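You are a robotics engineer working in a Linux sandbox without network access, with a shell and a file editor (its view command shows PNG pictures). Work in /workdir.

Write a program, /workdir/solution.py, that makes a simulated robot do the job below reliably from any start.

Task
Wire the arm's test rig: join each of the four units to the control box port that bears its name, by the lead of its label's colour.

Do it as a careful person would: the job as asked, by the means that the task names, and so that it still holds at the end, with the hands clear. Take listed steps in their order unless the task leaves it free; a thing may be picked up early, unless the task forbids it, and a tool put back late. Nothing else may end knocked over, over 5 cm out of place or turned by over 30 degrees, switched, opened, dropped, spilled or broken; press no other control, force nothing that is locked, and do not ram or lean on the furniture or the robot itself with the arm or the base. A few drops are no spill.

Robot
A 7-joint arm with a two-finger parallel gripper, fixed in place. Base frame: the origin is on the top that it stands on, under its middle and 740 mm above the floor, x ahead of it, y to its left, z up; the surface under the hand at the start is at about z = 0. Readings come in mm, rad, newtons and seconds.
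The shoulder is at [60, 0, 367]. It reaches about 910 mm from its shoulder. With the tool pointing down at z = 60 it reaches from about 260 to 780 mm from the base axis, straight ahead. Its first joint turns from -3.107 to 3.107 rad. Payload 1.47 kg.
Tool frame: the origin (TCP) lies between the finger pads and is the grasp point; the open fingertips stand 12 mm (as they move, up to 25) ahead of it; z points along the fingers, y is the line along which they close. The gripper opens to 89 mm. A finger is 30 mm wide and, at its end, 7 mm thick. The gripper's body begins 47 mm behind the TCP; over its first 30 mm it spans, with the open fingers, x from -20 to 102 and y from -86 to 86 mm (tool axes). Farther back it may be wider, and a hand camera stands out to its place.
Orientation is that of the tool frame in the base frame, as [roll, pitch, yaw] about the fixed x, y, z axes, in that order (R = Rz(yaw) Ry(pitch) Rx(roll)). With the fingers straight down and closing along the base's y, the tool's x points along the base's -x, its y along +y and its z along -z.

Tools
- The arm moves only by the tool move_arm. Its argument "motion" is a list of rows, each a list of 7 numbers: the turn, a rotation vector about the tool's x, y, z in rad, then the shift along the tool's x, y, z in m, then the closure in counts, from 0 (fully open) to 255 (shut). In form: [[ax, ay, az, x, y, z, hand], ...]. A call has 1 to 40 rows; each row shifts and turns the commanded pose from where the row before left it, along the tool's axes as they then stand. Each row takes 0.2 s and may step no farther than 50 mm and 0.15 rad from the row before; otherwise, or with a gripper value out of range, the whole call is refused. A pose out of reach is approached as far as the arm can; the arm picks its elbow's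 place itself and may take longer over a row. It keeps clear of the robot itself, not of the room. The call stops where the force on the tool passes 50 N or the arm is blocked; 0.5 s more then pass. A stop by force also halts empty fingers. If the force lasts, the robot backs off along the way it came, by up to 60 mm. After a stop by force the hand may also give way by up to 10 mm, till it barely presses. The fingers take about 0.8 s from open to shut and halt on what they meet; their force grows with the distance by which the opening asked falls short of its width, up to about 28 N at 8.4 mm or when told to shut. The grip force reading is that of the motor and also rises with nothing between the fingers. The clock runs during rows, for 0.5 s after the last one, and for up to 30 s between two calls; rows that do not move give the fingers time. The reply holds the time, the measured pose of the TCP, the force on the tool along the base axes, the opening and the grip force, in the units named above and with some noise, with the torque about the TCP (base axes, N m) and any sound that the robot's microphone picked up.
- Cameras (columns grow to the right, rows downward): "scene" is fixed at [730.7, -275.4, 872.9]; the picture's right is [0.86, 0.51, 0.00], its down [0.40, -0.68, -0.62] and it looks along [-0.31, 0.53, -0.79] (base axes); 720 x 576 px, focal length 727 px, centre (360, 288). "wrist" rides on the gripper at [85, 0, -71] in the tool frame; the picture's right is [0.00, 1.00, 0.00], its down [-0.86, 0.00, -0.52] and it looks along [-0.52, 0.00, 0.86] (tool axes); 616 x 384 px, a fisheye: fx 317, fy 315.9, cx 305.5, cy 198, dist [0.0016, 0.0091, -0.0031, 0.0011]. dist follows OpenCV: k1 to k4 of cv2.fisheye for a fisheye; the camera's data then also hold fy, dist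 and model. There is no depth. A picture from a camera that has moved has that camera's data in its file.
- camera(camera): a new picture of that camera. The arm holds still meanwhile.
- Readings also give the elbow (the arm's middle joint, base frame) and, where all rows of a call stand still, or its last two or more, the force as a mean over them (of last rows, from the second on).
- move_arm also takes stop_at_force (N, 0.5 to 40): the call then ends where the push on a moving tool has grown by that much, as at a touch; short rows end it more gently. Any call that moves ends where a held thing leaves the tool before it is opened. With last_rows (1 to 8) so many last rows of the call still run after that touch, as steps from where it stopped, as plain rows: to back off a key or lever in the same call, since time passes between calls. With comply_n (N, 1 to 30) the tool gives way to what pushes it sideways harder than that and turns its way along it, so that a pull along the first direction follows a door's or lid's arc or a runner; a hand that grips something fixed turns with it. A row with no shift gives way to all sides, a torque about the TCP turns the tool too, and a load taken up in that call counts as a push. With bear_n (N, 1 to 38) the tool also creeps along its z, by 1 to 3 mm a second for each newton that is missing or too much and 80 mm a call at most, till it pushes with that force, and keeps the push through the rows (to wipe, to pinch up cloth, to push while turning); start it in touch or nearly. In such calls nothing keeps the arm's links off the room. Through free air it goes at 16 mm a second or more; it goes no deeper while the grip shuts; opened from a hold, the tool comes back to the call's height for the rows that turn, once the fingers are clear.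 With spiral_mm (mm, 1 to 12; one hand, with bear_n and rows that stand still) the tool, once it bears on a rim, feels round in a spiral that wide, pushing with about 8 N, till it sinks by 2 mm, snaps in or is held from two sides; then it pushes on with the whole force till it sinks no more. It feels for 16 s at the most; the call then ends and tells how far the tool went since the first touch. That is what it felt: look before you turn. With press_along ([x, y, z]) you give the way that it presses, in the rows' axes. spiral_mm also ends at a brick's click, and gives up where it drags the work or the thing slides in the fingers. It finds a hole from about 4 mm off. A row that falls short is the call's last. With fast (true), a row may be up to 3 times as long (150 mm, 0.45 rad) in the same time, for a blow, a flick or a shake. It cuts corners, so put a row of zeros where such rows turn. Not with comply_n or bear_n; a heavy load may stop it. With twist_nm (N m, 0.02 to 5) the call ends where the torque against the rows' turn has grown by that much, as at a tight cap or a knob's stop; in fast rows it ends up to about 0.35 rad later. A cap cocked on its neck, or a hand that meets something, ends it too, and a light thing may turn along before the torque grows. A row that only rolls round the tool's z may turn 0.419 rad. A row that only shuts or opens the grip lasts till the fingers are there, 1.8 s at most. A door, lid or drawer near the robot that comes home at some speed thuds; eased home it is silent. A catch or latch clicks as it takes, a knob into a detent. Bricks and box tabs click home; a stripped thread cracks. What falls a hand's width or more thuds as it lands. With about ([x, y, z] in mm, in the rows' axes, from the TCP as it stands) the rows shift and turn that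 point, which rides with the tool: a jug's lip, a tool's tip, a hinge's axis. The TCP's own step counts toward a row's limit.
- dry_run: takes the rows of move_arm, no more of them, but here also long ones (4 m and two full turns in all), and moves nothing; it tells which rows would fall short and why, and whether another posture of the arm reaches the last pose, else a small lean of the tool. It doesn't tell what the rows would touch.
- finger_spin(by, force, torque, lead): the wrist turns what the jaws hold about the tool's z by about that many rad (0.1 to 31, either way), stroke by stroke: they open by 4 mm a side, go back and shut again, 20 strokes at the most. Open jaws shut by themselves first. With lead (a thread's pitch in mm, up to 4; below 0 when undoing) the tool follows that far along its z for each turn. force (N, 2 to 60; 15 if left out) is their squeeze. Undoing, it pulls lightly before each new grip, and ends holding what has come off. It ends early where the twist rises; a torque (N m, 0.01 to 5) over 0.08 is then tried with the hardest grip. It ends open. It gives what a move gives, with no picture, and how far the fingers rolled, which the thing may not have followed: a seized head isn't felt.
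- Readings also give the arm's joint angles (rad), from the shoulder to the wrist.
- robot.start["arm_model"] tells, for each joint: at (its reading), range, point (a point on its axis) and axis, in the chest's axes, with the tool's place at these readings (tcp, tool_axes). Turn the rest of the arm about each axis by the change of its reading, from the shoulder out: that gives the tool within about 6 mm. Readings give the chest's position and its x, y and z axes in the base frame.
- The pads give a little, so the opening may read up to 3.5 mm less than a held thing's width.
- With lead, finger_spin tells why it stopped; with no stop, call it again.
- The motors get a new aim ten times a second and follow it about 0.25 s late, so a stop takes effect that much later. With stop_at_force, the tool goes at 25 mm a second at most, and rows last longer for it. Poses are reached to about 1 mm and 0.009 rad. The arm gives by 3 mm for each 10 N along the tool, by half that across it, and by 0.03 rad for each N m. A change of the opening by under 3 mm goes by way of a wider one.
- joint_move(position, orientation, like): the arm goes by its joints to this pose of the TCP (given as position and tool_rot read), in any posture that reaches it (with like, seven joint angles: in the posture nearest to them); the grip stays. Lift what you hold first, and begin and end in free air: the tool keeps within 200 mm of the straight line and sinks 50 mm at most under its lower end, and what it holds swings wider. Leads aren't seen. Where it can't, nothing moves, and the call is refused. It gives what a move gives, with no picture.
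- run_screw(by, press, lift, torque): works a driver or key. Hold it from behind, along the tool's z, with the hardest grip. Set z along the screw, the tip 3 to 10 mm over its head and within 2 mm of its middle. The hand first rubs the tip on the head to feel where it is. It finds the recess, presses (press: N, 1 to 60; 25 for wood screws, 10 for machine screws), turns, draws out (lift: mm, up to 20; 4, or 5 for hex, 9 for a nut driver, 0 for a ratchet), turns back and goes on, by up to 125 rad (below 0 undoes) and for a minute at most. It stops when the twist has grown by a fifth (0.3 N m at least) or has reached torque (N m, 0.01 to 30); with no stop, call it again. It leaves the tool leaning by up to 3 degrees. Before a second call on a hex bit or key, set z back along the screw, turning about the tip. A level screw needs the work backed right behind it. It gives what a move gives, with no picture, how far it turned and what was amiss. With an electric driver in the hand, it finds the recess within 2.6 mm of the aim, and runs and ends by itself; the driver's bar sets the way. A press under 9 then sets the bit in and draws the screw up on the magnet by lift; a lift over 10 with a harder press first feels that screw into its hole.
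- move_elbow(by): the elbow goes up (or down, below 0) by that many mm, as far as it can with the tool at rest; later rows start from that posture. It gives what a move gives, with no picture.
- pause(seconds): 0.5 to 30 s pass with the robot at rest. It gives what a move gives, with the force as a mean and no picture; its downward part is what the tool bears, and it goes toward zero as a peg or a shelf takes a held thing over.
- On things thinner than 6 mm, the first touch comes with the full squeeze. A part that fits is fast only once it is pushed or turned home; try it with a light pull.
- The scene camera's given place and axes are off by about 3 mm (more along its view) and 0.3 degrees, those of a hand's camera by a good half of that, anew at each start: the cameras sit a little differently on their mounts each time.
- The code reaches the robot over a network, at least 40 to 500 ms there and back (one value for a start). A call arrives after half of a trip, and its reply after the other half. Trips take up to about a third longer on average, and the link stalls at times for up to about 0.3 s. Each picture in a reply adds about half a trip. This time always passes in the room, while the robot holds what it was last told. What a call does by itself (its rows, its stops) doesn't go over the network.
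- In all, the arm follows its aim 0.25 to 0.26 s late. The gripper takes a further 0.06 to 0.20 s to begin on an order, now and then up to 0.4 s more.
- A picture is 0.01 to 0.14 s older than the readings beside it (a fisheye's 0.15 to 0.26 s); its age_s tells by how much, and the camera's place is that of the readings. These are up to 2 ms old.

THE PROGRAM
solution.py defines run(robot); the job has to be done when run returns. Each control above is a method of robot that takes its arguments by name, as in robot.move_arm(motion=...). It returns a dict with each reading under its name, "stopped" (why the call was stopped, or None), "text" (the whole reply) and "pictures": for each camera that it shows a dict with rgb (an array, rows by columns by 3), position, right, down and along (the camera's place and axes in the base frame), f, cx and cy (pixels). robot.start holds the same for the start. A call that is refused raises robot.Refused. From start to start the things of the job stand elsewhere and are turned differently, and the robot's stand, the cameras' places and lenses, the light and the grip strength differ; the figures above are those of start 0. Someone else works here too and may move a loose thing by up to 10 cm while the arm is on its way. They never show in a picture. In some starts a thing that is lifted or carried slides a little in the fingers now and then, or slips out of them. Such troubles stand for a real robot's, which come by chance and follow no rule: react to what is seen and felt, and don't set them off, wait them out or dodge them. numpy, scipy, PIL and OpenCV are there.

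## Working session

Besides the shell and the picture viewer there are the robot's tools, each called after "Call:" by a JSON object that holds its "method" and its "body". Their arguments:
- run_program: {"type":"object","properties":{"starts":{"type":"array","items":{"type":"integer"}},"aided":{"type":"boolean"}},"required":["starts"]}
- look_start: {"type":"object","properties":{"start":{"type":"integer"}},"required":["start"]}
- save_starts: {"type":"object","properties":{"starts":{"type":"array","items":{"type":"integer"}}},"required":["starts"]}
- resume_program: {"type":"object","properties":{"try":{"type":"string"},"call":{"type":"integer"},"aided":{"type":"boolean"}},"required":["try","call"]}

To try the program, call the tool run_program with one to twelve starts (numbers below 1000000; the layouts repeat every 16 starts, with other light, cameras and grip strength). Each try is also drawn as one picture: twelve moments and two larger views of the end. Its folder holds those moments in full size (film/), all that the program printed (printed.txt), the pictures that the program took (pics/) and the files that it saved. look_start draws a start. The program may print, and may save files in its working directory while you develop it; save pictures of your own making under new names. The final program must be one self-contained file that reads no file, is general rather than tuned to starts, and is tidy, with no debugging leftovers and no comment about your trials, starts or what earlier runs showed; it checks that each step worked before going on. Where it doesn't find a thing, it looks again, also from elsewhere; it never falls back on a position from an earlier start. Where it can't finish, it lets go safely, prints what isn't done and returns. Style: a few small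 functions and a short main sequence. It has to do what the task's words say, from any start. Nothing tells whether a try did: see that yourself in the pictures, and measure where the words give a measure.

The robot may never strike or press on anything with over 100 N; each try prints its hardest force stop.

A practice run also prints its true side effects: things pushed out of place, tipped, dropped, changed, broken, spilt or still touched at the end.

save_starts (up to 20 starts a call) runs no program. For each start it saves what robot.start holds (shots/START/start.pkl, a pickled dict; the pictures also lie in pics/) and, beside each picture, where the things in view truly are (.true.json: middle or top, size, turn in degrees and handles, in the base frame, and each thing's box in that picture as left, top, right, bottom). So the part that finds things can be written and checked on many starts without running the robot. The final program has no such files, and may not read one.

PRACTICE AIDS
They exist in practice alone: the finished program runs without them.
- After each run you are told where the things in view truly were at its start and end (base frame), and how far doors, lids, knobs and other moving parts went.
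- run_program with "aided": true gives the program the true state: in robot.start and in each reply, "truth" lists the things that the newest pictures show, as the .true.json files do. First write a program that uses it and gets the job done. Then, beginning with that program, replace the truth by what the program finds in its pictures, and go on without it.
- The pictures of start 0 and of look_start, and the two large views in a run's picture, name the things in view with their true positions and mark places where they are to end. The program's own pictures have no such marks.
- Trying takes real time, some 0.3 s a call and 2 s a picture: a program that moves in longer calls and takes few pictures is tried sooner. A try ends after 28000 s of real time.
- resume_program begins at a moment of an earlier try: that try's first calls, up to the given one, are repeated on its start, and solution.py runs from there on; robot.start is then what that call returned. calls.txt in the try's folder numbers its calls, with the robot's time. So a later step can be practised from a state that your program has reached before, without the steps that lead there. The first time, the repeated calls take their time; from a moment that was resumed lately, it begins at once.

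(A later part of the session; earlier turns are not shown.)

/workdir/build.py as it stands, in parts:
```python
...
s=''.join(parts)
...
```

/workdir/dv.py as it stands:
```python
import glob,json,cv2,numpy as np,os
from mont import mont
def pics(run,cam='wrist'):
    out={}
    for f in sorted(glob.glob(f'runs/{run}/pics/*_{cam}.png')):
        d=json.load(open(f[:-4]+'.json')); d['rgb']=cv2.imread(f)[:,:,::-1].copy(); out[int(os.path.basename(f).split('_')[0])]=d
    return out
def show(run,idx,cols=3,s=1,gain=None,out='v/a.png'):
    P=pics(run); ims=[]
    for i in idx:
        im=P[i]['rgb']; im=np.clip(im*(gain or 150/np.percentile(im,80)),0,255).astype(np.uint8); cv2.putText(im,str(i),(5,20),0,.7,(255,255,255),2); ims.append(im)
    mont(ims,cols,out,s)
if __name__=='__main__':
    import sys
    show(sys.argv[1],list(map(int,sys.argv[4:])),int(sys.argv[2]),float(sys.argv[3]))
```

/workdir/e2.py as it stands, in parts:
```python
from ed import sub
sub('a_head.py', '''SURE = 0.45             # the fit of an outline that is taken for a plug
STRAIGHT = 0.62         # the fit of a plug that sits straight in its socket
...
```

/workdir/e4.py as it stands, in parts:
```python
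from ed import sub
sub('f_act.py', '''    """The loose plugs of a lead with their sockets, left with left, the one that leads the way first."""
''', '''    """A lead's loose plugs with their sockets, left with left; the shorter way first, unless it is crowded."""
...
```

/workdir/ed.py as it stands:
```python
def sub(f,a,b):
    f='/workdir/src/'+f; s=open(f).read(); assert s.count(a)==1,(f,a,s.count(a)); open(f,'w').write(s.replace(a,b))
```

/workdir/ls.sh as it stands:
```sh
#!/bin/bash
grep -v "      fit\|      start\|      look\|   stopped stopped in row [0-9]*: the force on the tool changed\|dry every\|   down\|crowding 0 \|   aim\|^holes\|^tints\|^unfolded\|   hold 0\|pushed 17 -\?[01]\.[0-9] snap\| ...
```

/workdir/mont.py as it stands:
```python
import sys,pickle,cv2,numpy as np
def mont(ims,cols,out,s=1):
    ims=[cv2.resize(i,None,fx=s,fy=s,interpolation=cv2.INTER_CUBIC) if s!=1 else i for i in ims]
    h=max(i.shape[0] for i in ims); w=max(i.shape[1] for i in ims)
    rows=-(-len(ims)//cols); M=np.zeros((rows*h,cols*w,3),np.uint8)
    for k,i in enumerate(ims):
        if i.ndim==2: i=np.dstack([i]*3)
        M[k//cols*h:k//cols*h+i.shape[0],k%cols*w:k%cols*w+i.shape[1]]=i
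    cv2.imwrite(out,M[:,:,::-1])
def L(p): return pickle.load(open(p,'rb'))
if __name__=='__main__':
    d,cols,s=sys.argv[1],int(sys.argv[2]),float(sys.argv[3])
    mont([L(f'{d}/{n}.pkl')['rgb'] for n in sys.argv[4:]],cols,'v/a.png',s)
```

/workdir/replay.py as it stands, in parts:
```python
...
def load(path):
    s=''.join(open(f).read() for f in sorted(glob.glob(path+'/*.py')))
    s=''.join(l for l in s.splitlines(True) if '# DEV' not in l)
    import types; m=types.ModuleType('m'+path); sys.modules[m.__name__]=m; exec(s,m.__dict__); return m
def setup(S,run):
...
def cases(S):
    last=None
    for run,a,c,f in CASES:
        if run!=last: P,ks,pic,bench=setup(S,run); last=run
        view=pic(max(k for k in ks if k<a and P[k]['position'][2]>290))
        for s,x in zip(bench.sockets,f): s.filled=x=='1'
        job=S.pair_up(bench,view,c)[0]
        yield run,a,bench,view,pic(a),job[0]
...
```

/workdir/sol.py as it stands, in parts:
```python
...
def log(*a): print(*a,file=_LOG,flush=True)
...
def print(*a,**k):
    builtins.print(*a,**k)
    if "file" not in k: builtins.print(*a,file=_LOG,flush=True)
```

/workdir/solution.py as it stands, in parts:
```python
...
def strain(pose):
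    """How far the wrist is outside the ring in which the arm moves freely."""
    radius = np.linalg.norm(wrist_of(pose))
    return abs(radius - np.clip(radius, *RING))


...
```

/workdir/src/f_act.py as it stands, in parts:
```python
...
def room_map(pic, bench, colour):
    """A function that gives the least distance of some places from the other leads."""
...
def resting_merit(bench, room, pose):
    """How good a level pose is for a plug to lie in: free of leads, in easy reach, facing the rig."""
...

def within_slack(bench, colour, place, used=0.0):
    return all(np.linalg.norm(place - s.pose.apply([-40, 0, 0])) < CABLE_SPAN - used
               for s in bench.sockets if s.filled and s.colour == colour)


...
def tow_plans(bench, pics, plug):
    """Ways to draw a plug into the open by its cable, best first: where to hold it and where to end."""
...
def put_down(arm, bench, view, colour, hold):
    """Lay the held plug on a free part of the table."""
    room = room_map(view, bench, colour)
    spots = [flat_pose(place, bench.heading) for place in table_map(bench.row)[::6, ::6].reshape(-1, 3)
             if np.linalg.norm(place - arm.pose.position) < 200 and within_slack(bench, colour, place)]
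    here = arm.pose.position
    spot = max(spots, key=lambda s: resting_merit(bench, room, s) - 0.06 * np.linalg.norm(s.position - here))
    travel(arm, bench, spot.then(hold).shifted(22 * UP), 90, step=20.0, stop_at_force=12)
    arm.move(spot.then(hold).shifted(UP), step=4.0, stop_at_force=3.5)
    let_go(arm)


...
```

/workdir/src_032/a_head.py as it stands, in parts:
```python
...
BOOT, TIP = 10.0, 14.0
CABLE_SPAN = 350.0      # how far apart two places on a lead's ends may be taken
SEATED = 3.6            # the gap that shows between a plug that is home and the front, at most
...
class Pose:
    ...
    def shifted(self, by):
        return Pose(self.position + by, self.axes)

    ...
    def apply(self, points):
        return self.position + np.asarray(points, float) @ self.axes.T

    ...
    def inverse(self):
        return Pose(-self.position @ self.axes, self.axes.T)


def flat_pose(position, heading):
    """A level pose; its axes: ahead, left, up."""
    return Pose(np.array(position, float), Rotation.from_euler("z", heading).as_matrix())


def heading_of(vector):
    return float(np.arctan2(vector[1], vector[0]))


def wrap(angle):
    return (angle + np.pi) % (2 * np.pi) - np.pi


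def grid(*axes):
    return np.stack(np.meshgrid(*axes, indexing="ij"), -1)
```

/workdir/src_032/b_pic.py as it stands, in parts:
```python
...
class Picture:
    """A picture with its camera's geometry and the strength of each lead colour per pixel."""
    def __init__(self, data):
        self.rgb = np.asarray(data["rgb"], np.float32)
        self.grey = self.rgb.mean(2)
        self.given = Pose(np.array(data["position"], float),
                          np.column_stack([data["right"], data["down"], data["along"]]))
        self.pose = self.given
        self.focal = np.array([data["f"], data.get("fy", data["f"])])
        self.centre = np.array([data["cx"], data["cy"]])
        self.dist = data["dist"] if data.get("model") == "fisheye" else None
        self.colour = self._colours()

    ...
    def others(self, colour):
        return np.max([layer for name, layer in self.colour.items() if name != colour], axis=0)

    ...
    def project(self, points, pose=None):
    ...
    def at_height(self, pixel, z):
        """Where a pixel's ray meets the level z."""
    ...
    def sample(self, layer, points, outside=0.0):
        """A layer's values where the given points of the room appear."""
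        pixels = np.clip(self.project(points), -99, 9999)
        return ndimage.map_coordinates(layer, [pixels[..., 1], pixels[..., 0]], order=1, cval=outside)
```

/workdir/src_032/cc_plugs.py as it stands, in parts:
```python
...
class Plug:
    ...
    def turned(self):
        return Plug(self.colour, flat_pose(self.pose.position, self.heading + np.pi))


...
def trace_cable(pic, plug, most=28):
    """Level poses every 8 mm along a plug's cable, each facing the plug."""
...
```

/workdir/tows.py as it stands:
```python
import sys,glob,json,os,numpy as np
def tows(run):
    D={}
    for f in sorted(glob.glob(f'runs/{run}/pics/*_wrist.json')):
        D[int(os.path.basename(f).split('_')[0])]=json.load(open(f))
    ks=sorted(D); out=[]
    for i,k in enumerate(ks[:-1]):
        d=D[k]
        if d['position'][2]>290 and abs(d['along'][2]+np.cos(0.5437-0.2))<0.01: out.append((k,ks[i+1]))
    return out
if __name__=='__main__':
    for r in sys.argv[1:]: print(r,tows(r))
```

View /workdir/v/b.png

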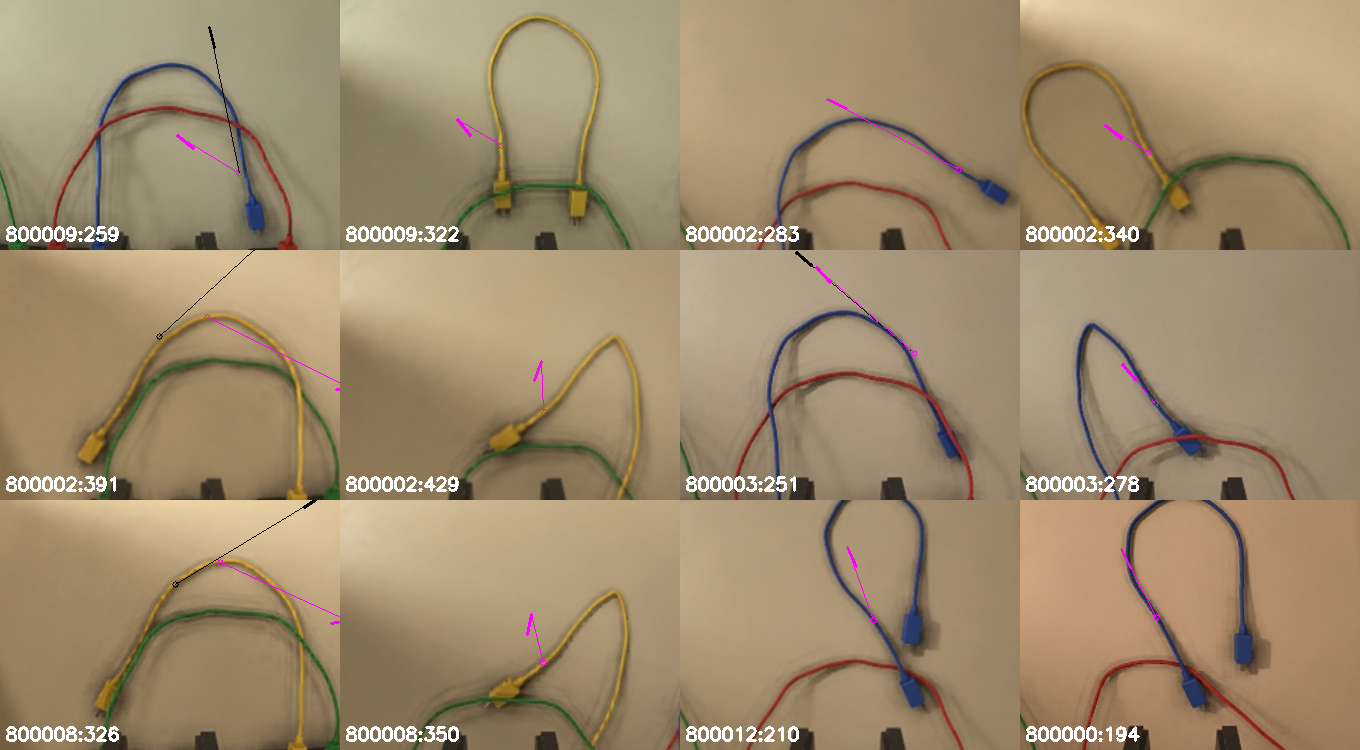

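```bash
cd /workdir && cat > t12.py <<'EOF'
from replay import *
import pickle
A=load('src_032'); B=load('src')
np.set_printoptions(precision=0,suppress=True)
C=pickle.load(open('v/cases.pkl','rb'))
apex={429:(275+140,337-250),278:(1092-1020+140,324-250),350:(615-340+140,592-500)}
for run,k,bench,view,p,plug in C:
    seat=[s for s in bench.sockets if s.filled and s.colour==plug.colour]
    if not seat: continue
    ref=seat[0].pose.apply([-40,0,0]); inv=bench.row.inverse()
    if k in apex:
        a=p.at_height(apex[k],10); print(k,'apex',inv.apply(a),'to seat',np.linalg.norm(a-ref),'to plug',np.linalg.norm(a-plug.pose.position))
    else:
        cab=A.trace_cable(p,plug,70)
        np.random.seed(1); s,e=A.tow_plans(bench,[view,p],plug)[0]
        i=np.argmin([np.linalg.norm(c.position-s.position) for c in cab])
        print(k,'traced',8*len(cab),'last to seat',np.linalg.norm(cab[-1].position-ref).round(),'i*8',8*i,'end',inv.apply(e.position),'to seat',np.linalg.norm(e.position-ref).round(),'tail to seat',np.linalg.norm(e.apply([-35,0,0])-ref).round(), 'turn',np.degrees(A.wrap(A.heading_of(ref-e.position)-A.heading_of(-e.axes[:,0]))).round())
EOF
OMP_NUM_THREADS=1 python3 t12.py; for r in runs/0{29,31}_*; do f=$(find $r -name log.txt | head -1); grep -A12 "   tow " $f | grep "   tow \|stopped stopped\|could not be drawn" | grep -B2 "could not be drawn" | cut -c1-260; done
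```

```text
259 traced 424 last to seat 74.0 i*8 16 end [-234.  172.    4.] to seat 224.0 tail to seat 251.0 turn 137.0
283 traced 344 last to seat 45.0 i*8 16 end [-237.  113.    4.] to seat 206.0 tail to seat 217.0 turn 104.0
391 traced 472 last to seat 104.0 i*8 96 end [-279.  -99.    4.] to seat 245.0 tail to seat 269.0 turn -131.0
429 apex [-263.  -69.   10.] to seat 225.60996248321592 to plug 149.828271075918
251 traced 408 last to seat 63.0 i*8 64 end [-272.   86.    4.] to seat 236.0 tail to seat 260.0 turn 132.0
278 apex [-266.   36.   10.] to seat 230.41893396357958 to plug 147.5728404765713
326 traced 432 last to seat 85.0 i*8 96 end [-277.  -46.    4.] to seat 241.0 tail to seat 267.0 turn -136.0
350 apex [-262.  -31.   10.] to seat 227.1277344834196 to plug 146.84092007572744
   stopped stopped in row 7: the force on the tool changed by as much as was asked; the commanded pose now lies on the ro [647.15 156.19  25.59] [-0.1, 0.7, 0.1]
   stopped stopped in row 16: the force on the tool changed by as much as was asked; the commanded pose now lies on the r [551.35  66.49  34.79] [-0.6, 3.3, 0.7]
Setback: the yellow cable could not be drawn.
   stopped stopped in row 6: the force on the tool changed by as much as was asked; the commanded pose now lies on the ro [284.12 138.97  25.51] [0.0, -0.5, 1.0]
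   stopped stopped in row 16: the force on the tool changed by as much as was asked; the commanded pose now lies on the r [395.52  63.77  34.11] [-0.7, 4.5, 0.4]
Setback: the blue cable could not be drawn.
   stopped stopped in row 7: the force on the tool changed by as much as was asked; the commanded pose now lies on the ro [642.09 149.09  25.02] [0.4, -0.1, 1.5]
   stopped stopped in row 18: the force on the tool changed by as much as was asked; the commanded pose now lies on the r [523.19  62.49  36.32] [-0.2, 3.3, 0.0]
Setback: the yellow cable could not be drawn.
   stopped stopped in row 7: the force on the tool changed by as much as was asked; the commanded pose now lies on the ro [648.13 156.8   24.9 ] [-0.4, 0.1, -0.6]
   stopped stopped in row 20: the force on the tool changed by as much as was asked; the commanded pose now lies on the r [499.03  68.8   28.1 ] [0.7, 4.5, 0.1]
Setback: the yellow cable could not be drawn.
```

```bash
cd /workdir && python3 - <<'EOF'
from ed import sub
sub('a_head.py','''CABLE_SPAN = 350.0      # how far apart two places on a lead's ends may be taken''','''CABLE_SPAN = 315.0      # how far a lead may be drawn out and still be slack''')
sub('f_act.py','''def within_slack(bench, colour, place, used=0.0):
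    return all(np.linalg.norm(place - s.pose.apply([-40, 0, 0])) < CABLE_SPAN - used
''','''def within_slack(bench, colour, pose, used=0.0):
    """Whether a lead stays slack from the socket that it is in to the back of fingers at a pose."""
    return all(np.linalg.norm(pose.apply([-35, 0, 0]) - s.pose.apply([-40, 0, 0])) < CABLE_SPAN - used
''')
sub('f_act.py','''            if merit > -np.inf and within_slack(bench, plug.colour, end.apply([-35, 0, 0]), 8 * i + 35) \\
                    and not strain(end) and bench.row.inverse().apply(end.position)[0] > -400:
                passage = min(room(np.linspace(start.position, end.position, 50)), 15)     # for the fingers
''','''            if merit > -np.inf and within_slack(bench, plug.colour, end, 8 * i) and not strain(end) \\
                    and bench.row.inverse().apply(end.position)[0] > -400:
                passage = min(room(np.linspace(start.position, end.position, 50)), 15)
''')
sub('f_act.py','''             if np.linalg.norm(place - arm.pose.position) < 200 and within_slack(bench, colour, place)]
    here = arm.pose.position
    spot = max(spots, key=lambda s: resting_merit(bench, room, s) - 0.06 * np.linalg.norm(s.position - here))
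''','''             if np.linalg.norm(place - here) < 200]
    spot = max(spots, key=lambda s: (within_slack(bench, colour, s),
                                     resting_merit(bench, room, s) - 0.06 * np.linalg.norm(s.position - here)))
''')
sub('f_act.py','''    """Lay the held plug on a free part of the table."""
    room = room_map(view, bench, colour)
''','''    """Lay the held plug on a free part of the table."""
    room, here = room_map(view, bench, colour), arm.pose.position
''')
EOF
diff -r src_032 src; python3 build.py dev; python3 -c "import ast;ast.parse(open('solution.py').read())"
```

```text
diff -r src_032/a_head.py src/a_head.py
28c28
< CABLE_SPAN = 350.0      # how far apart two places on a lead's ends may be taken
---
> CABLE_SPAN = 315.0      # how far a lead may be drawn out and still be slack
diff -r src_032/f_act.py src/f_act.py
198,199c198,200
< def within_slack(bench, colour, place, used=0.0):
<     return all(np.linalg.norm(place - s.pose.apply([-40, 0, 0])) < CABLE_SPAN - used
---
> def within_slack(bench, colour, pose, used=0.0):
>     """Whether a lead stays slack from the socket that it is in to the back of fingers at a pose."""
>     return all(np.linalg.norm(pose.apply([-35, 0, 0]) - s.pose.apply([-40, 0, 0])) < CABLE_SPAN - used
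230c231
<             if merit > -np.inf and within_slack(bench, plug.colour, end.position, 8 * i) and not strain(end) \
---
>             if merit > -np.inf and within_slack(bench, plug.colour, end, 8 * i) and not strain(end) \
232c233,234
<                 plans.append((worth + merit - 0.05 * distance, start, end))
---
>                 passage = min(room(np.linspace(start.position, end.position, 50)), 15)
>                 plans.append((worth + merit + 4 * passage - 0.05 * distance, start, end))
265c267
<     room = room_map(view, bench, colour)
---
>     room, here = room_map(view, bench, colour), arm.pose.position
267,269c269,271
<              if np.linalg.norm(place - arm.pose.position) < 200 and within_slack(bench, colour, place)]
<     here = arm.pose.position
<     spot = max(spots, key=lambda s: resting_merit(bench, room, s) - 0.06 * np.linalg.norm(s.position - here))
---
>              if np.linalg.norm(place - here) < 200]
>     spot = max(spots, key=lambda s: (within_slack(bench, colour, s),
>                                      resting_merit(bench, room, s) - 0.06 * np.linalg.norm(s.position - here)))
```

Call:
{"method": "run_program", "body": {"starts": [810002,810003,810008,810009,810012,810000,810007,810011]}}

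```text
start 810002: the program ran to its end; ended at 635 s after 387 calls; force stops 0; side effects: none; picture: runs/034_start810002/film.png
truly, at the start (base frame, mm): red lead middle [437.0, 154.0, 3.0]; red plug middle [354.0, 242.0, 8.0], turned 21.0 degrees; red plug middle [438.0, 275.0, 8.0], turned 21.0 degrees; blue lead middle [228.0, 94.0, 3.0]; blue plug middle [153.0, 187.0, 8.0], turned 17.0 degrees; blue plug middle [239.0, 213.0, 8.0], turned 17.0 degrees; yellow lead middle [758.0, 150.0, 3.0]; yellow plug middle [735.0, 270.0, 8.0], turned 33.0 degrees; yellow plug middle [659.0, 221.0, 8.0], turned 33.0 degrees; green lead middle [574.0, 116.0, 3.0]; green plug middle [601.0, 234.0, 8.0], turned 9.0 degrees; green plug middle [512.0, 220.0, 8.0], turned 9.0 degrees
truly, at the end (base frame, mm): red lead middle [311.0, 226.0, 22.0]; red plug middle [195.0, 322.0, 45.0], turned 0.0 degrees; red plug middle [428.0, 322.0, 45.0], turned 0.0 degrees; blue lead middle [335.0, 213.0, 23.0]; blue plug middle [285.0, 321.0, 45.0], turned 0.0 degrees; blue plug middle [384.0, 321.0, 45.0], turned 0.0 degrees; yellow lead middle [553.0, 215.0, 23.0]; yellow plug middle [615.0, 323.0, 45.0], turned 0.0 degrees; yellow plug middle [516.0, 323.0, 45.0], turned 0.0 degrees; green lead middle [589.0, 224.0, 26.0]; green plug middle [705.0, 322.0, 45.0], turned 0.0 degrees; green plug middle [472.0, 322.0, 45.0], turned 0.0 degrees
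truly, parts that move: left wardrobe door turns from 0 (shut) to 100 (open) degrees: 0 at the start, 0 to 0 on the way, 0 at the end
All four leads are plugged in.

start 810003: the program ran to its end; ended at 633 s after 352 calls; force stops 0; side effects: none; picture: runs/034_start810003/film.png
truly, at the start (base frame, mm): red lead middle [338.0, 149.0, 4.0]; red plug middle [356.0, 269.0, 8.0], turned -32.0 degrees; red plug middle [434.0, 222.0, 8.0], turned -31.0 degrees; blue lead middle [287.0, 157.0, 4.0]; blue plug middle [210.0, 250.0, 8.0], turned 17.0 degrees; blue plug middle [298.0, 275.0, 8.0], turned 18.0 degrees; yellow lead middle [632.0, 95.0, 3.0]; yellow plug middle [729.0, 167.0, 8.0], turned -32.0 degrees; yellow plug middle [653.0, 215.0, 8.0], turned -32.0 degrees; green lead middle [514.0, 122.0, 3.0]; green plug middle [581.0, 225.0, 8.0], turned -12.0 degrees; green plug middle [492.0, 240.0, 8.0], turned -10.0 degrees
truly, at the end (base frame, mm): red lead middle [312.0, 226.0, 22.0]; red plug middle [195.0, 322.0, 45.0], turned 0.0 degrees; red plug middle [428.0, 322.0, 45.0], turned 0.0 degrees; blue lead middle [332.0, 214.0, 23.0]; blue plug middle [285.0, 321.0, 45.0], turned 0.0 degrees; blue plug middle [384.0, 321.0, 45.0], turned 0.0 degrees; yellow lead middle [564.0, 213.0, 23.0]; yellow plug middle [615.0, 323.0, 45.0], turned 0.0 degrees; yellow plug middle [516.0, 323.0, 45.0], turned 0.0 degrees; green lead middle [588.0, 226.0, 22.0]; green plug middle [705.0, 322.0, 45.0], turned 0.0 degrees; green plug middle [472.0, 322.0, 45.0], turned 0.0 degrees
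truly, parts that move: left wardrobe door turns from 0 (shut) to 100 (open) degrees: 0 at the start, 0 to 0 on the way, 0 at the end
All four leads are plugged in.

start 810008: the program ran to its end; ended at 682 s after 377 calls; force stops 0; side effects: none; picture: runs/034_start810008/film.png
truly, at the start (base frame, mm): red lead middle [337.0, 129.0, 3.0]; red plug middle [294.0, 243.0, 8.0], turned -1.0 degrees; red plug middle [384.0, 241.0, 8.0], turned -1.0 degrees; blue lead middle [222.0, 77.0, 3.0]; blue plug middle [167.0, 182.0, 8.0], turned 5.0 degrees; blue plug middle [257.0, 191.0, 8.0], turned 5.0 degrees; yellow lead middle [730.0, 143.0, 3.0]; yellow plug middle [712.0, 263.0, 8.0], turned 30.0 degrees; yellow plug middle [635.0, 218.0, 8.0], turned 30.0 degrees; green lead middle [553.0, 158.0, 3.0]; green plug middle [548.0, 279.0, 8.0], turned 24.0 degrees; green plug middle [466.0, 242.0, 8.0], turned 24.0 degrees
truly, at the end (base frame, mm): red lead middle [311.0, 225.0, 22.0]; red plug middle [195.0, 322.0, 45.0], turned 0.0 degrees; red plug middle [428.0, 322.0, 45.0], turned 0.0 degrees; blue lead middle [336.0, 213.0, 23.0]; blue plug middle [285.0, 321.0, 45.0], turned 0.0 degrees; blue plug middle [384.0, 321.0, 45.0], turned 0.0 degrees; yellow lead middle [551.0, 217.0, 21.0]; yellow plug middle [615.0, 323.0, 45.0], turned 0.0 degrees; yellow plug middle [516.0, 323.0, 45.0], turned 0.0 degrees; green lead middle [589.0, 224.0, 27.0]; green plug middle [705.0, 322.0, 45.0], turned 0.0 degrees; green plug middle [472.0, 322.0, 45.0], turned 0.0 degrees
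All four leads are plugged in.

start 810009: the program ran to its end; ended at 622 s after 393 calls; force stops 0; side effects: none; picture: runs/034_start810009/film.png
truly, at the start (base frame, mm): red lead middle [168.0, -388.0, 3.0]; red plug middle [282.0, -348.0, 8.0], turned -93.0 degrees; red plug middle [278.0, -438.0, 8.0], turned -93.0 degrees; blue lead middle [170.0, -194.0, 3.0]; blue plug middle [287.0, -219.0, 8.0], turned -124.0 degrees; blue plug middle [236.0, -293.0, 8.0], turned -124.0 degrees; yellow lead middle [78.0, -576.0, 3.0]; yellow plug middle [192.0, -619.0, 8.0], turned -89.0 degrees; yellow plug middle [190.0, -529.0, 8.0], turned -89.0 degrees; green lead middle [143.0, -541.0, 4.0]; green plug middle [260.0, -569.0, 8.0], turned -82.0 degrees; green plug middle [247.0, -480.0, 8.0], turned -82.0 degrees
truly, at the end (base frame, mm): red lead middle [223.0, -311.0, 28.0]; red plug middle [322.0, -195.0, 45.0], turned -90.0 degrees; red plug middle [322.0, -428.0, 45.0], turned -91.0 degrees; blue lead middle [213.0, -338.0, 22.0]; blue plug middle [321.0, -285.0, 45.0], turned -90.0 degrees; blue plug middle [320.0, -384.0, 45.0], turned -90.0 degrees; yellow lead middle [213.0, -566.0, 23.0]; yellow plug middle [323.0, -615.0, 45.0], turned -90.0 degrees; yellow plug middle [323.0, -516.0, 45.0], turned -90.0 degrees; green lead middle [226.0, -587.0, 22.0]; green plug middle [322.0, -705.0, 45.0], turned -90.0 degrees; green plug middle [322.0, -472.0, 45.0], turned -90.0 degrees
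All four leads are plugged in.

start 810012: the program ran to its end; ended at 825 s after 442 calls; force stops 0; side effects: none; picture: runs/034_start810012/film.png
truly, at the start (base frame, mm): red lead middle [353.0, 154.0, 3.0]; red plug middle [298.0, 262.0, 8.0], turned 5.0 degrees; red plug middle [387.0, 270.0, 8.0], turned 5.0 degrees; blue lead middle [301.0, 35.0, 3.0]; blue plug middle [258.0, 146.0, 8.0], turned -1.0 degrees; blue plug middle [348.0, 144.0, 8.0], turned -1.0 degrees; yellow lead middle [687.0, 110.0, 3.0]; yellow plug middle [709.0, 229.0, 8.0], turned 12.0 degrees; yellow plug middle [621.0, 211.0, 8.0], turned 12.0 degrees; green lead middle [505.0, 105.0, 3.0]; green plug middle [534.0, 223.0, 8.0], turned 8.0 degrees; green plug middle [445.0, 210.0, 8.0], turned 8.0 degrees
truly, at the end (base frame, mm): red lead middle [310.0, 223.0, 21.0]; red plug middle [195.0, 322.0, 44.0], turned 0.0 degrees; red plug middle [427.0, 321.0, 45.0], turned -4.0 degrees; blue lead middle [337.0, 215.0, 24.0]; blue plug middle [285.0, 321.0, 45.0], turned 0.0 degrees; blue plug middle [384.0, 321.0, 45.0], turned 0.0 degrees; yellow lead middle [564.0, 213.0, 23.0]; yellow plug middle [615.0, 323.0, 45.0], turned 0.0 degrees; yellow plug middle [516.0, 323.0, 45.0], turned 0.0 degrees; green lead middle [589.0, 226.0, 21.0]; green plug middle [705.0, 322.0, 45.0], turned 0.0 degrees; green plug middle [472.0, 322.0, 45.0], turned 0.0 degrees
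truly, parts that move: left wardrobe door turns from 0 (shut) to 100 (open) degrees: 0 at the start, 0 to 0 on the way, 0 at the end
Setback: the blue cable could not be drawn.
Setback: the blue cable could not be drawn.
Setback: no way was found to draw the blue plug into the open.
Setback: the blue cable could not be drawn.
All four leads are plugged in.

start 810000: the program ran to its end; ended at 561 s after 348 calls; force stops 0; side effects: none; picture: runs/034_start810000/film.png
truly, at the start (base frame, mm): red lead middle [361.0, 157.0, 4.0]; red plug middle [303.0, 277.0, 8.0], turned -15.0 degrees; red plug middle [390.0, 253.0, 8.0], turned -15.0 degrees; blue lead middle [315.0, 56.0, 4.0]; blue plug middle [264.0, 164.0, 8.0], turned 2.0 degrees; blue plug middle [354.0, 169.0, 8.0], turned 4.0 degrees; yellow lead middle [697.0, 84.0, 3.0]; yellow plug middle [740.0, 198.0, 8.0], turned 1.0 degrees; yellow plug middle [650.0, 196.0, 8.0], turned 1.0 degrees; green lead middle [496.0, 114.0, 3.0]; green plug middle [565.0, 213.0, 8.0], turned -13.0 degrees; green plug middle [478.0, 233.0, 8.0], turned -13.0 degrees
truly, at the end (base frame, mm): red lead middle [330.0, 229.0, 23.0]; red plug middle [196.0, 322.0, 45.0], turned 2.0 degrees; red plug middle [428.0, 322.0, 45.0], turned 0.0 degrees; blue lead middle [336.0, 213.0, 23.0]; blue plug middle [285.0, 321.0, 45.0], turned 0.0 degrees; blue plug middle [384.0, 320.0, 46.0], turned 0.0 degrees; yellow lead middle [565.0, 213.0, 23.0]; yellow plug middle [615.0, 323.0, 45.0], turned 0.0 degrees; yellow plug middle [516.0, 323.0, 45.0], turned 0.0 degrees; green lead middle [588.0, 226.0, 21.0]; green plug middle [705.0, 322.0, 45.0], turned 0.0 degrees; green plug middle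 [472.0, 322.0, 45.0], turned 0.0 degrees
truly, parts that move: left wardrobe door turns from 0 (shut) to 100 (open) degrees: 0 at the start, 0 to 0 on the way, 0 at the end
All four leads are plugged in.

start 810007: the program ran to its end; ended at 736 s after 378 calls; force stops 0; side effects: none; picture: runs/034_start810007/film.png
truly, at the start (base frame, mm): red lead middle [313.0, 150.0, 4.0]; red plug middle [338.0, 273.0, 8.0], turned -35.0 degrees; red plug middle [412.0, 213.0, 8.0], turned -30.0 degrees; blue lead middle [284.0, 128.0, 3.0]; blue plug middle [187.0, 197.0, 8.0], turned 35.0 degrees; blue plug middle [262.0, 247.0, 8.0], turned 28.0 degrees; yellow lead middle [595.0, 78.0, 3.0]; yellow plug middle [692.0, 150.0, 8.0], turned -32.0 degrees; yellow plug middle [616.0, 197.0, 8.0], turned -32.0 degrees; green lead middle [559.0, 179.0, 8.0]; green plug middle [599.0, 293.0, 8.0], turned 3.0 degrees; green plug middle [510.0, 287.0, 8.0], turned 3.0 degrees
truly, at the end (base frame, mm): red lead middle [313.0, 226.0, 21.0]; red plug middle [195.0, 322.0, 45.0], turned 0.0 degrees; red plug middle [428.0, 322.0, 45.0], turned 0.0 degrees; blue lead middle [328.0, 213.0, 23.0]; blue plug middle [285.0, 321.0, 45.0], turned 0.0 degrees; blue plug middle [384.0, 321.0, 45.0], turned 0.0 degrees; yellow lead middle [564.0, 213.0, 23.0]; yellow plug middle [615.0, 323.0, 45.0], turned 0.0 degrees; yellow plug middle [516.0, 323.0, 45.0], turned 0.0 degrees; green lead middle [588.0, 226.0, 24.0]; green plug middle [705.0, 322.0, 45.0], turned 0.0 degrees; green plug middle [472.0, 322.0, 45.0], turned 0.0 degrees
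All four leads are plugged in.

start 810011: the program ran to its end; ended at 740 s after 447 calls; force stops 0; side effects: none; picture: runs/034_start810011/film.png
truly, at the start (base frame, mm): red lead middle [426.0, -6.0, 3.0]; red plug middle [355.0, 92.0, 8.0], turned 14.0 degrees; red plug middle [442.0, 114.0, 8.0], turned 14.0 degrees; blue lead middle [239.0, -45.0, 3.0]; blue plug middle [178.0, 58.0, 8.0], turned 9.0 degrees; blue plug middle [267.0, 72.0, 8.0], turned 9.0 degrees; yellow lead middle [642.0, 34.0, 3.0]; yellow plug middle [716.0, 131.0, 8.0], turned -15.0 degrees; yellow plug middle [629.0, 155.0, 8.0], turned -16.0 degrees; green lead middle [584.0, 68.0, 4.0]; green plug middle [574.0, 188.0, 8.0], turned 25.0 degrees; green plug middle [495.0, 150.0, 8.0], turned 26.0 degrees
truly, at the end (base frame, mm): red lead middle [312.0, 126.0, 21.0]; red plug middle [195.0, 222.0, 45.0], turned 0.0 degrees; red plug middle [428.0, 222.0, 45.0], turned 0.0 degrees; blue lead middle [336.0, 113.0, 23.0]; blue plug middle [285.0, 221.0, 45.0], turned 1.0 degrees; blue plug middle [384.0, 221.0, 45.0], turned 0.0 degrees; yellow lead middle [557.0, 128.0, 26.0]; yellow plug middle [516.0, 223.0, 45.0], turned 0.0 degrees; yellow plug middle [615.0, 223.0, 45.0], turned 0.0 degrees; green lead middle [587.0, 126.0, 19.0]; green plug middle [705.0, 222.0, 45.0], turned -1.0 degrees; green plug middle [472.0, 222.0, 45.0], turned 0.0 degrees
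truly, parts that move: left wardrobe door turns from 0 (shut) to 100 (open) degrees: 0 at the start, 0 to 0 on the way, 0 at the end
All four leads are plugged in.
```

```bash
cd /workdir && ./ls.sh 034_start810012 150 | sed -n 5,60p; echo; ./ls.sh 034_start810011 150 | tail -22; cat > towv.py <<'EOF'
import sys,cv2,numpy as np,json,glob,os
from tows import tows
from mont import mont
ims=[]
def g(run,i):
    im=cv2.imread(glob.glob(f'runs/{run}/pics/{i:03d}_wrist.png')[0])[:,:,::-1]
    return np.clip(im*(150/np.percentile(im,80)),0,255).astype(np.uint8)
for run in sys.argv[1:]:
    for a,b in tows(run):
        x=np.ascontiguousarray(g(run,a)[0:270,140:480])
        cv2.putText(x,f"{run[9:]}:{a}",(5,260),0,.6,(255,255,255),2)
        ims.append(x)
mont(ims,4,'v/a.png',1)
EOF
python3 towv.py 034_start810012 034_start810011
```

```text
step 267.8 blue [249.65 210.93] 118 66 0 0.74
   crowding 13 [1, 4, 13]
   plans 24 944
   tow blue [298.9  129.87   4.5 ] 131 [366.9   56.55   4.5 ] 129
   shut 3.1 22.5 [0.2, -0.1, 0.4]
Setback: the blue cable could not be drawn.
      seat red 3.0 0.56
   pushed 17 0.5 None [-0.53  0.44  0.29] [0.3, 0.2, 0.7] 16.0 339.9 roll -0.002 0.0
   pushed 27 -0.2 None [ 0.17  0.04 -1.01] [0.2, 0.3, 0.1] 16.0 342.7 roll -0.003 0.0
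step 355.4 blue [323.27 186.03] 107 66 1 0.74
   crowding 11 [0, 4, 11]
   plans 24 919
   tow blue [340.47 125.01   4.5 ] 107 [398.01  76.91   4.5 ] 129
   shut 3.8 21.6 [-0.8, 0.2, 0.1]
Setback: the blue cable could not be drawn.
step 399.1 blue [257.04 146.38] 103 165 0 0.8
step 459.5 blue [339.54 183.61] 101 66 2 0.73
   crowding 10 [1, 5, 10]
   shut 25.2 0.0 [0.3, -0.6, 0.1]
   plans 0 0
Setback: no way was found to draw the blue plug into the open.
step 498.7 blue [362.9 201.5] 41 66 3 0.76
   plans 28 339
   tow blue [309.2 142.4   4.5] 46 [298.92  68.11   4.5 ] 68
   shut 3.5 22.0 [-0.3, 0.4, 0.1]
Setback: the blue cable could not be drawn.
step 536.2 blue [312.1  265.57] 101 66 4 0.71
step 593.3 yellow [620.89 208.25] 100 -66 0 0.75
   crowding 21 [9, 15, 21]
   plans 28 1057
   tow yellow [632.95  96.32   4.5 ] 96 [692.31  50.47   4.5 ] 118
   shut 3.3 22.4 [0.3, 0.0, -0.4]
      seat red 2.5 0.57
   pushed 17 -1.1 None [ 1.09 -0.21 -0.25] [0.3, -1.7, 0.1] 15.9 662.4 roll -0.003 0.0
   pushed 27 -3.8 None [ 3.79 -0.   -2.15] [-0.2, -0.8, 0.3] 15.9 665.5 roll 0.002 0.0
step 681.9 yellow [654.76 157.14] 111 -66 1 0.77
      held 0.82 [0.8 2.4] 2.0 [-11.6   -0.    19.39] x
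step 743.1 yellow [702.08 230.44] 48 -165 0 0.75
END 825.2
All four leads are plugged in.

   shut 25.1 0.1 [-0.4, -1.3, 0.3]
   plans 28 1354
   tow yellow [634.77  -5.25   4.5 ] 164 [701.97 -79.3    4.5 ] 88
   shut 3.2 27.9 [0.3, 0.2, 0.6]
step 484.0 yellow [706.28 162.09] 54 -165 0 0.69
   crowding 280 [11, 109, 280]
   plans 24 1144
   tow yellow [637.16  55.69   4.5 ] 73 [664.94 -66.18   4.5 ] 85
   shut 3.2 27.8 [0.1, 0.6, 0.3]
step 529.6 yellow [679.27  60.55] 87 -165 1 0.78
   pushed 17 12.9 None [-12.89   0.14   0.68] [-0.5, -0.8, -0.6] 15.9 573.1 roll 0.001 0.0
   pushed 17 14.1 None [-14.12  -2.6    3.02] [-1.0, -0.8, -0.4] 15.9 579.7 roll -0.002 0.0
   pushed 17 13.8 None [-13.84  -0.71  -1.51] [-0.9, -1.2, 0.4] 15.9 588.9 roll 0.003 0.0
step 606.4 yellow [834.   -68.12] -26 -66 1 0.68
   hold None
   plans 14 119
   tow yellow [730.79 -28.58   4.5 ] -14 [605.87 -32.84   4.5 ] -6
   shut 3.2 27.6 [-0.4, 0.4, -0.3]
step 657.9 yellow [717.42 -43.04] -7 -66 2 0.73
   hold 4
END 740.4
All four leads are plugged in.
```

View /workdir/v/a.png

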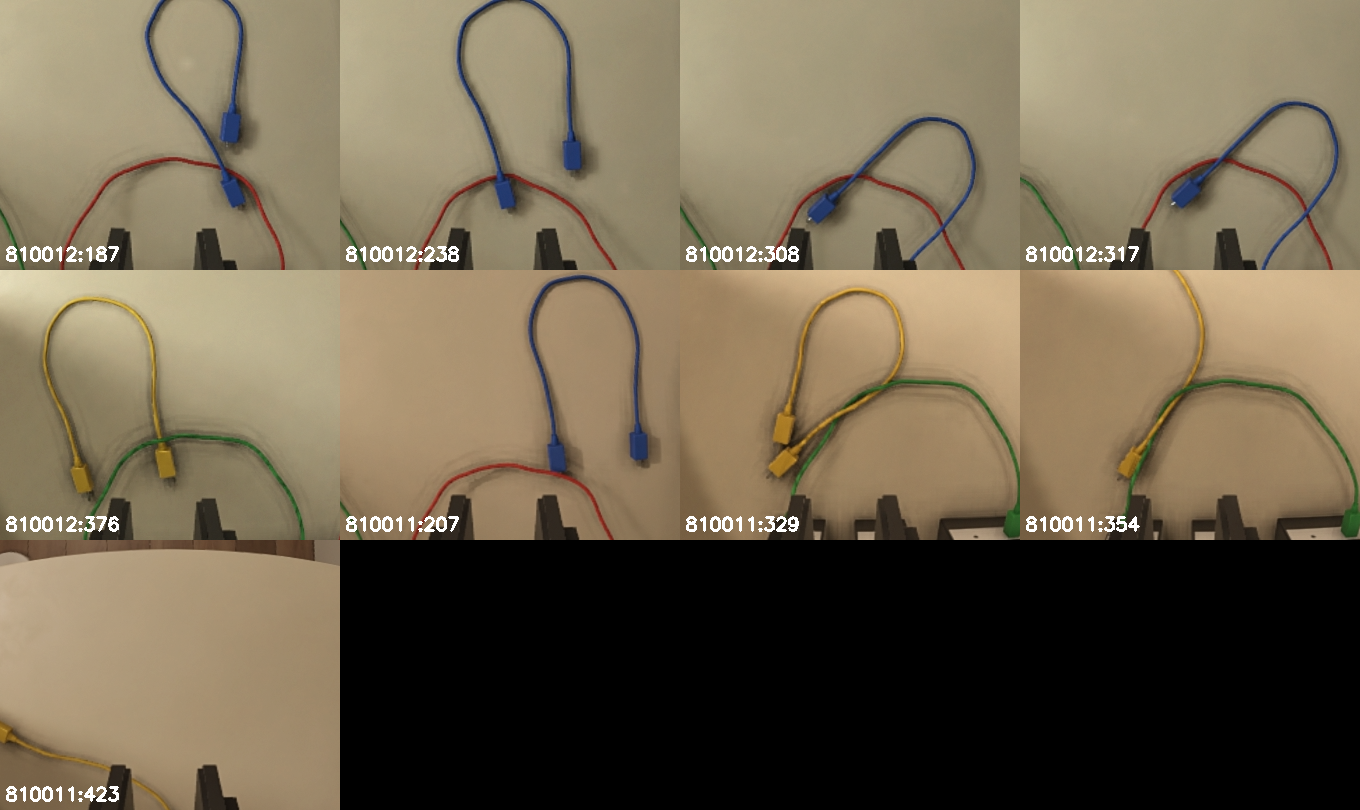

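```bash
cd /workdir && cat > t13.py <<'EOF'
from replay import *
import re,pickle,copy
S=load('src')
out=[]
for run in sorted(os.listdir('runs')):
    if run[:3] not in ('029','031','034'): continue
    L=open(glob.glob(f'runs/{run}/**/log.txt',recursive=True)[0]).read().splitlines()
    T=[];step=None
    for l in L:
        if l.startswith('step'): step=l
        if l.startswith('   plans'): T.append([step,None,False])
        if l.startswith('   tow'): T[-1][1]=l
        if 'could not be drawn' in l: T[-1][2]=True
    tw=tows(run)
    if len(tw)!=len(T): print('skip',run,len(tw),len(T)); continue
    if not T: continue
    P,ks,pic,bench=setup(S,run)
    for (a,b),(st,tl,fail) in zip(tw,T):
        if tl is None: continue
        c=st.split()[2]; n=[float(x) for x in re.findall(r'-?\d+\.?\d*',st.split(c)[1])]
        m=[float(x) for x in re.findall(r'-?\d+\.?\d*',tl)]
        p=pic(a); plug=S.Plug(c,S.flat_pose([n[0],n[1],7.5],np.radians(n[2])))
        cab=max((S.trace_cable(p,e) for e in (plug,plug.turned())),key=len)
        if not cab: continue
        i=int(np.argmin([np.linalg.norm(q.position[:2]-m[:2]) for q in cab]))
        d=dict(P[a]); out.append((run,a,c,fail,d,(p.pose.position,p.pose.axes),(plug.pose.position,plug.heading),i))
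pickle.dump(out,open('v/tows.pkl','wb')); print(len(out))
EOF
OMP_NUM_THREADS=1 python3 t13.py
cat > t14.py <<'EOF'
from replay import *
import pickle
S=load('src')
R=[]
for run,a,c,fail,d,pose,(pp,h),i in pickle.load(open('v/tows.pkl','rb')):
    p=S.Picture(d); p.pose=S.Pose(*pose); plug=S.Plug(c,S.flat_pose(pp,h))
    cab=max((S.trace_cable(p,e) for e in (plug,plug.turned())),key=len)[:i+1]
    poses=[plug.pose.shifted(plug.pose.axes[:,0]*x) for x in (8,0,-8,-16,-24)]+cab
    pts=np.concatenate([q.apply(S.grid(np.arange(8),np.arange(-12,13),[0])[:,:,0]) for q in poses])
    o=p.sample(p.others(c),pts).max(0)
    mid=o[12]; side=min(o[:10].max(),o[15:].max())
    R.append((round(mid,2),round(side,2),run[4:].replace('start',''),a,fail))
    u=np.int32(p.project(plug.pose.apply([-25,0,0])))
    im=np.clip(p.rgb*(150/np.percentile(p.rgb,80)),0,255).astype(np.uint8); im=np.pad(im,((60,60),(60,60),(0,0)))[u[1]+10:u[1]+110,u[0]+10:u[0]+110]
    im=cv2.resize(im,(150,150)); cv2.putText(im,f"{mid:.2f} {side:.2f}"+(' F' if fail else ''),(2,14),0,.5,(255,255,255),1)
    R[-1]+=(im,)
R.sort(key=lambda r:(r[1]<0.3,r[0]))
mont([r[-1] for r in R],10,'v/a.png',1)
print([r[:5] for r in R if r[1]>=0.3 and r[0]<0.45])
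EOF
OMP_NUM_THREADS=1 python3 t14.py | sed 's/np.float32//g'
```

```text
Traceback (most recent call last):
  File "/workdir/t13.py", line 17, in <module>
    P,ks,pic,bench=setup(S,run)
                   ~~~~~^^^^^^^
  File "/workdir/replay.py", line 12, in setup
    try: row,sockets,err=S.place_sockets([S.Picture(P[k]) for k in use],row)
                         ~~~~~~~~~~~~~~~^^^^^^^^^^^^^^^^^^^^^^^^^^^^^^^^^^^^
  File "<string>", line 213, in place_sockets
  File "<string>", line 213, in <genexpr>
  File "<string>", line 194, in find_holes
AttributeError: 'NoneType' object has no attribute 'apply'
Traceback (most recent call last):
  File "/workdir/t14.py", line 5, in <module>
    for run,a,c,fail,d,pose,(pp,h),i in pickle.load(open('v/tows.pkl','rb')):
                                                    ~~~~^^^^^^^^^^^^^^^^^^^
FileNotFoundError: [Errno 2] No such file or directory: 'v/tows.pkl'
```

View /workdir/v/a.png

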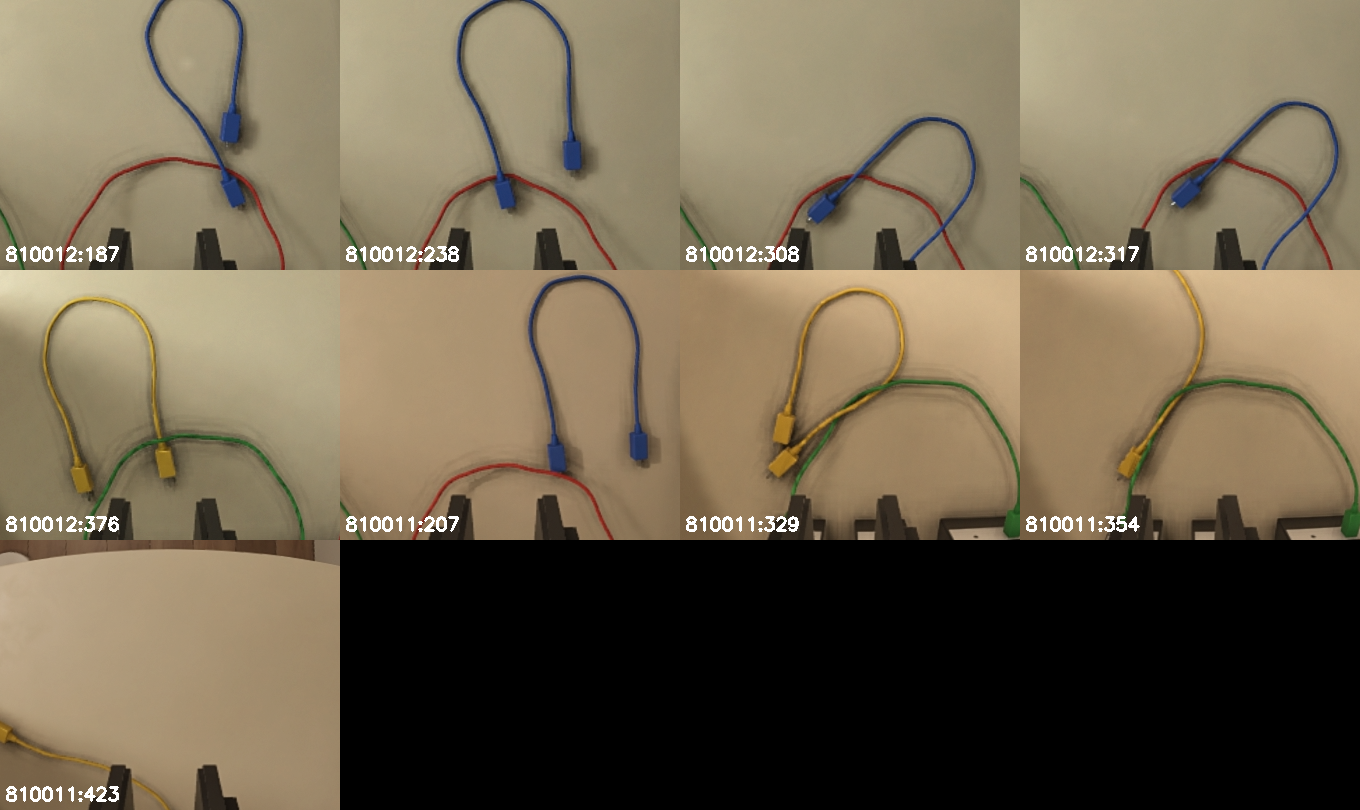

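```bash
cd /workdir && sed -i 's/^    P,ks,pic,bench=setup(S,run)$/    try: P,ks,pic,bench=setup(S,run)\n    except Exception: print("skip",run); continue/' t13.py && OMP_NUM_THREADS=1 python3 t13.py && rm v/a.png && OMP_NUM_THREADS=1 python3 t14.py | sed 's/np.float32//g'
```

```text
skip 029_start112009
68
[((0.0), (0.82), '1616', 202, False), ((0.0), (0.66), '176010', 84, False), ((0.0), (0.84), '810012', 187, True), ((0.0), (0.86), '810012', 238, True), ((0.0), (0.86), '810012', 317, True)]
```

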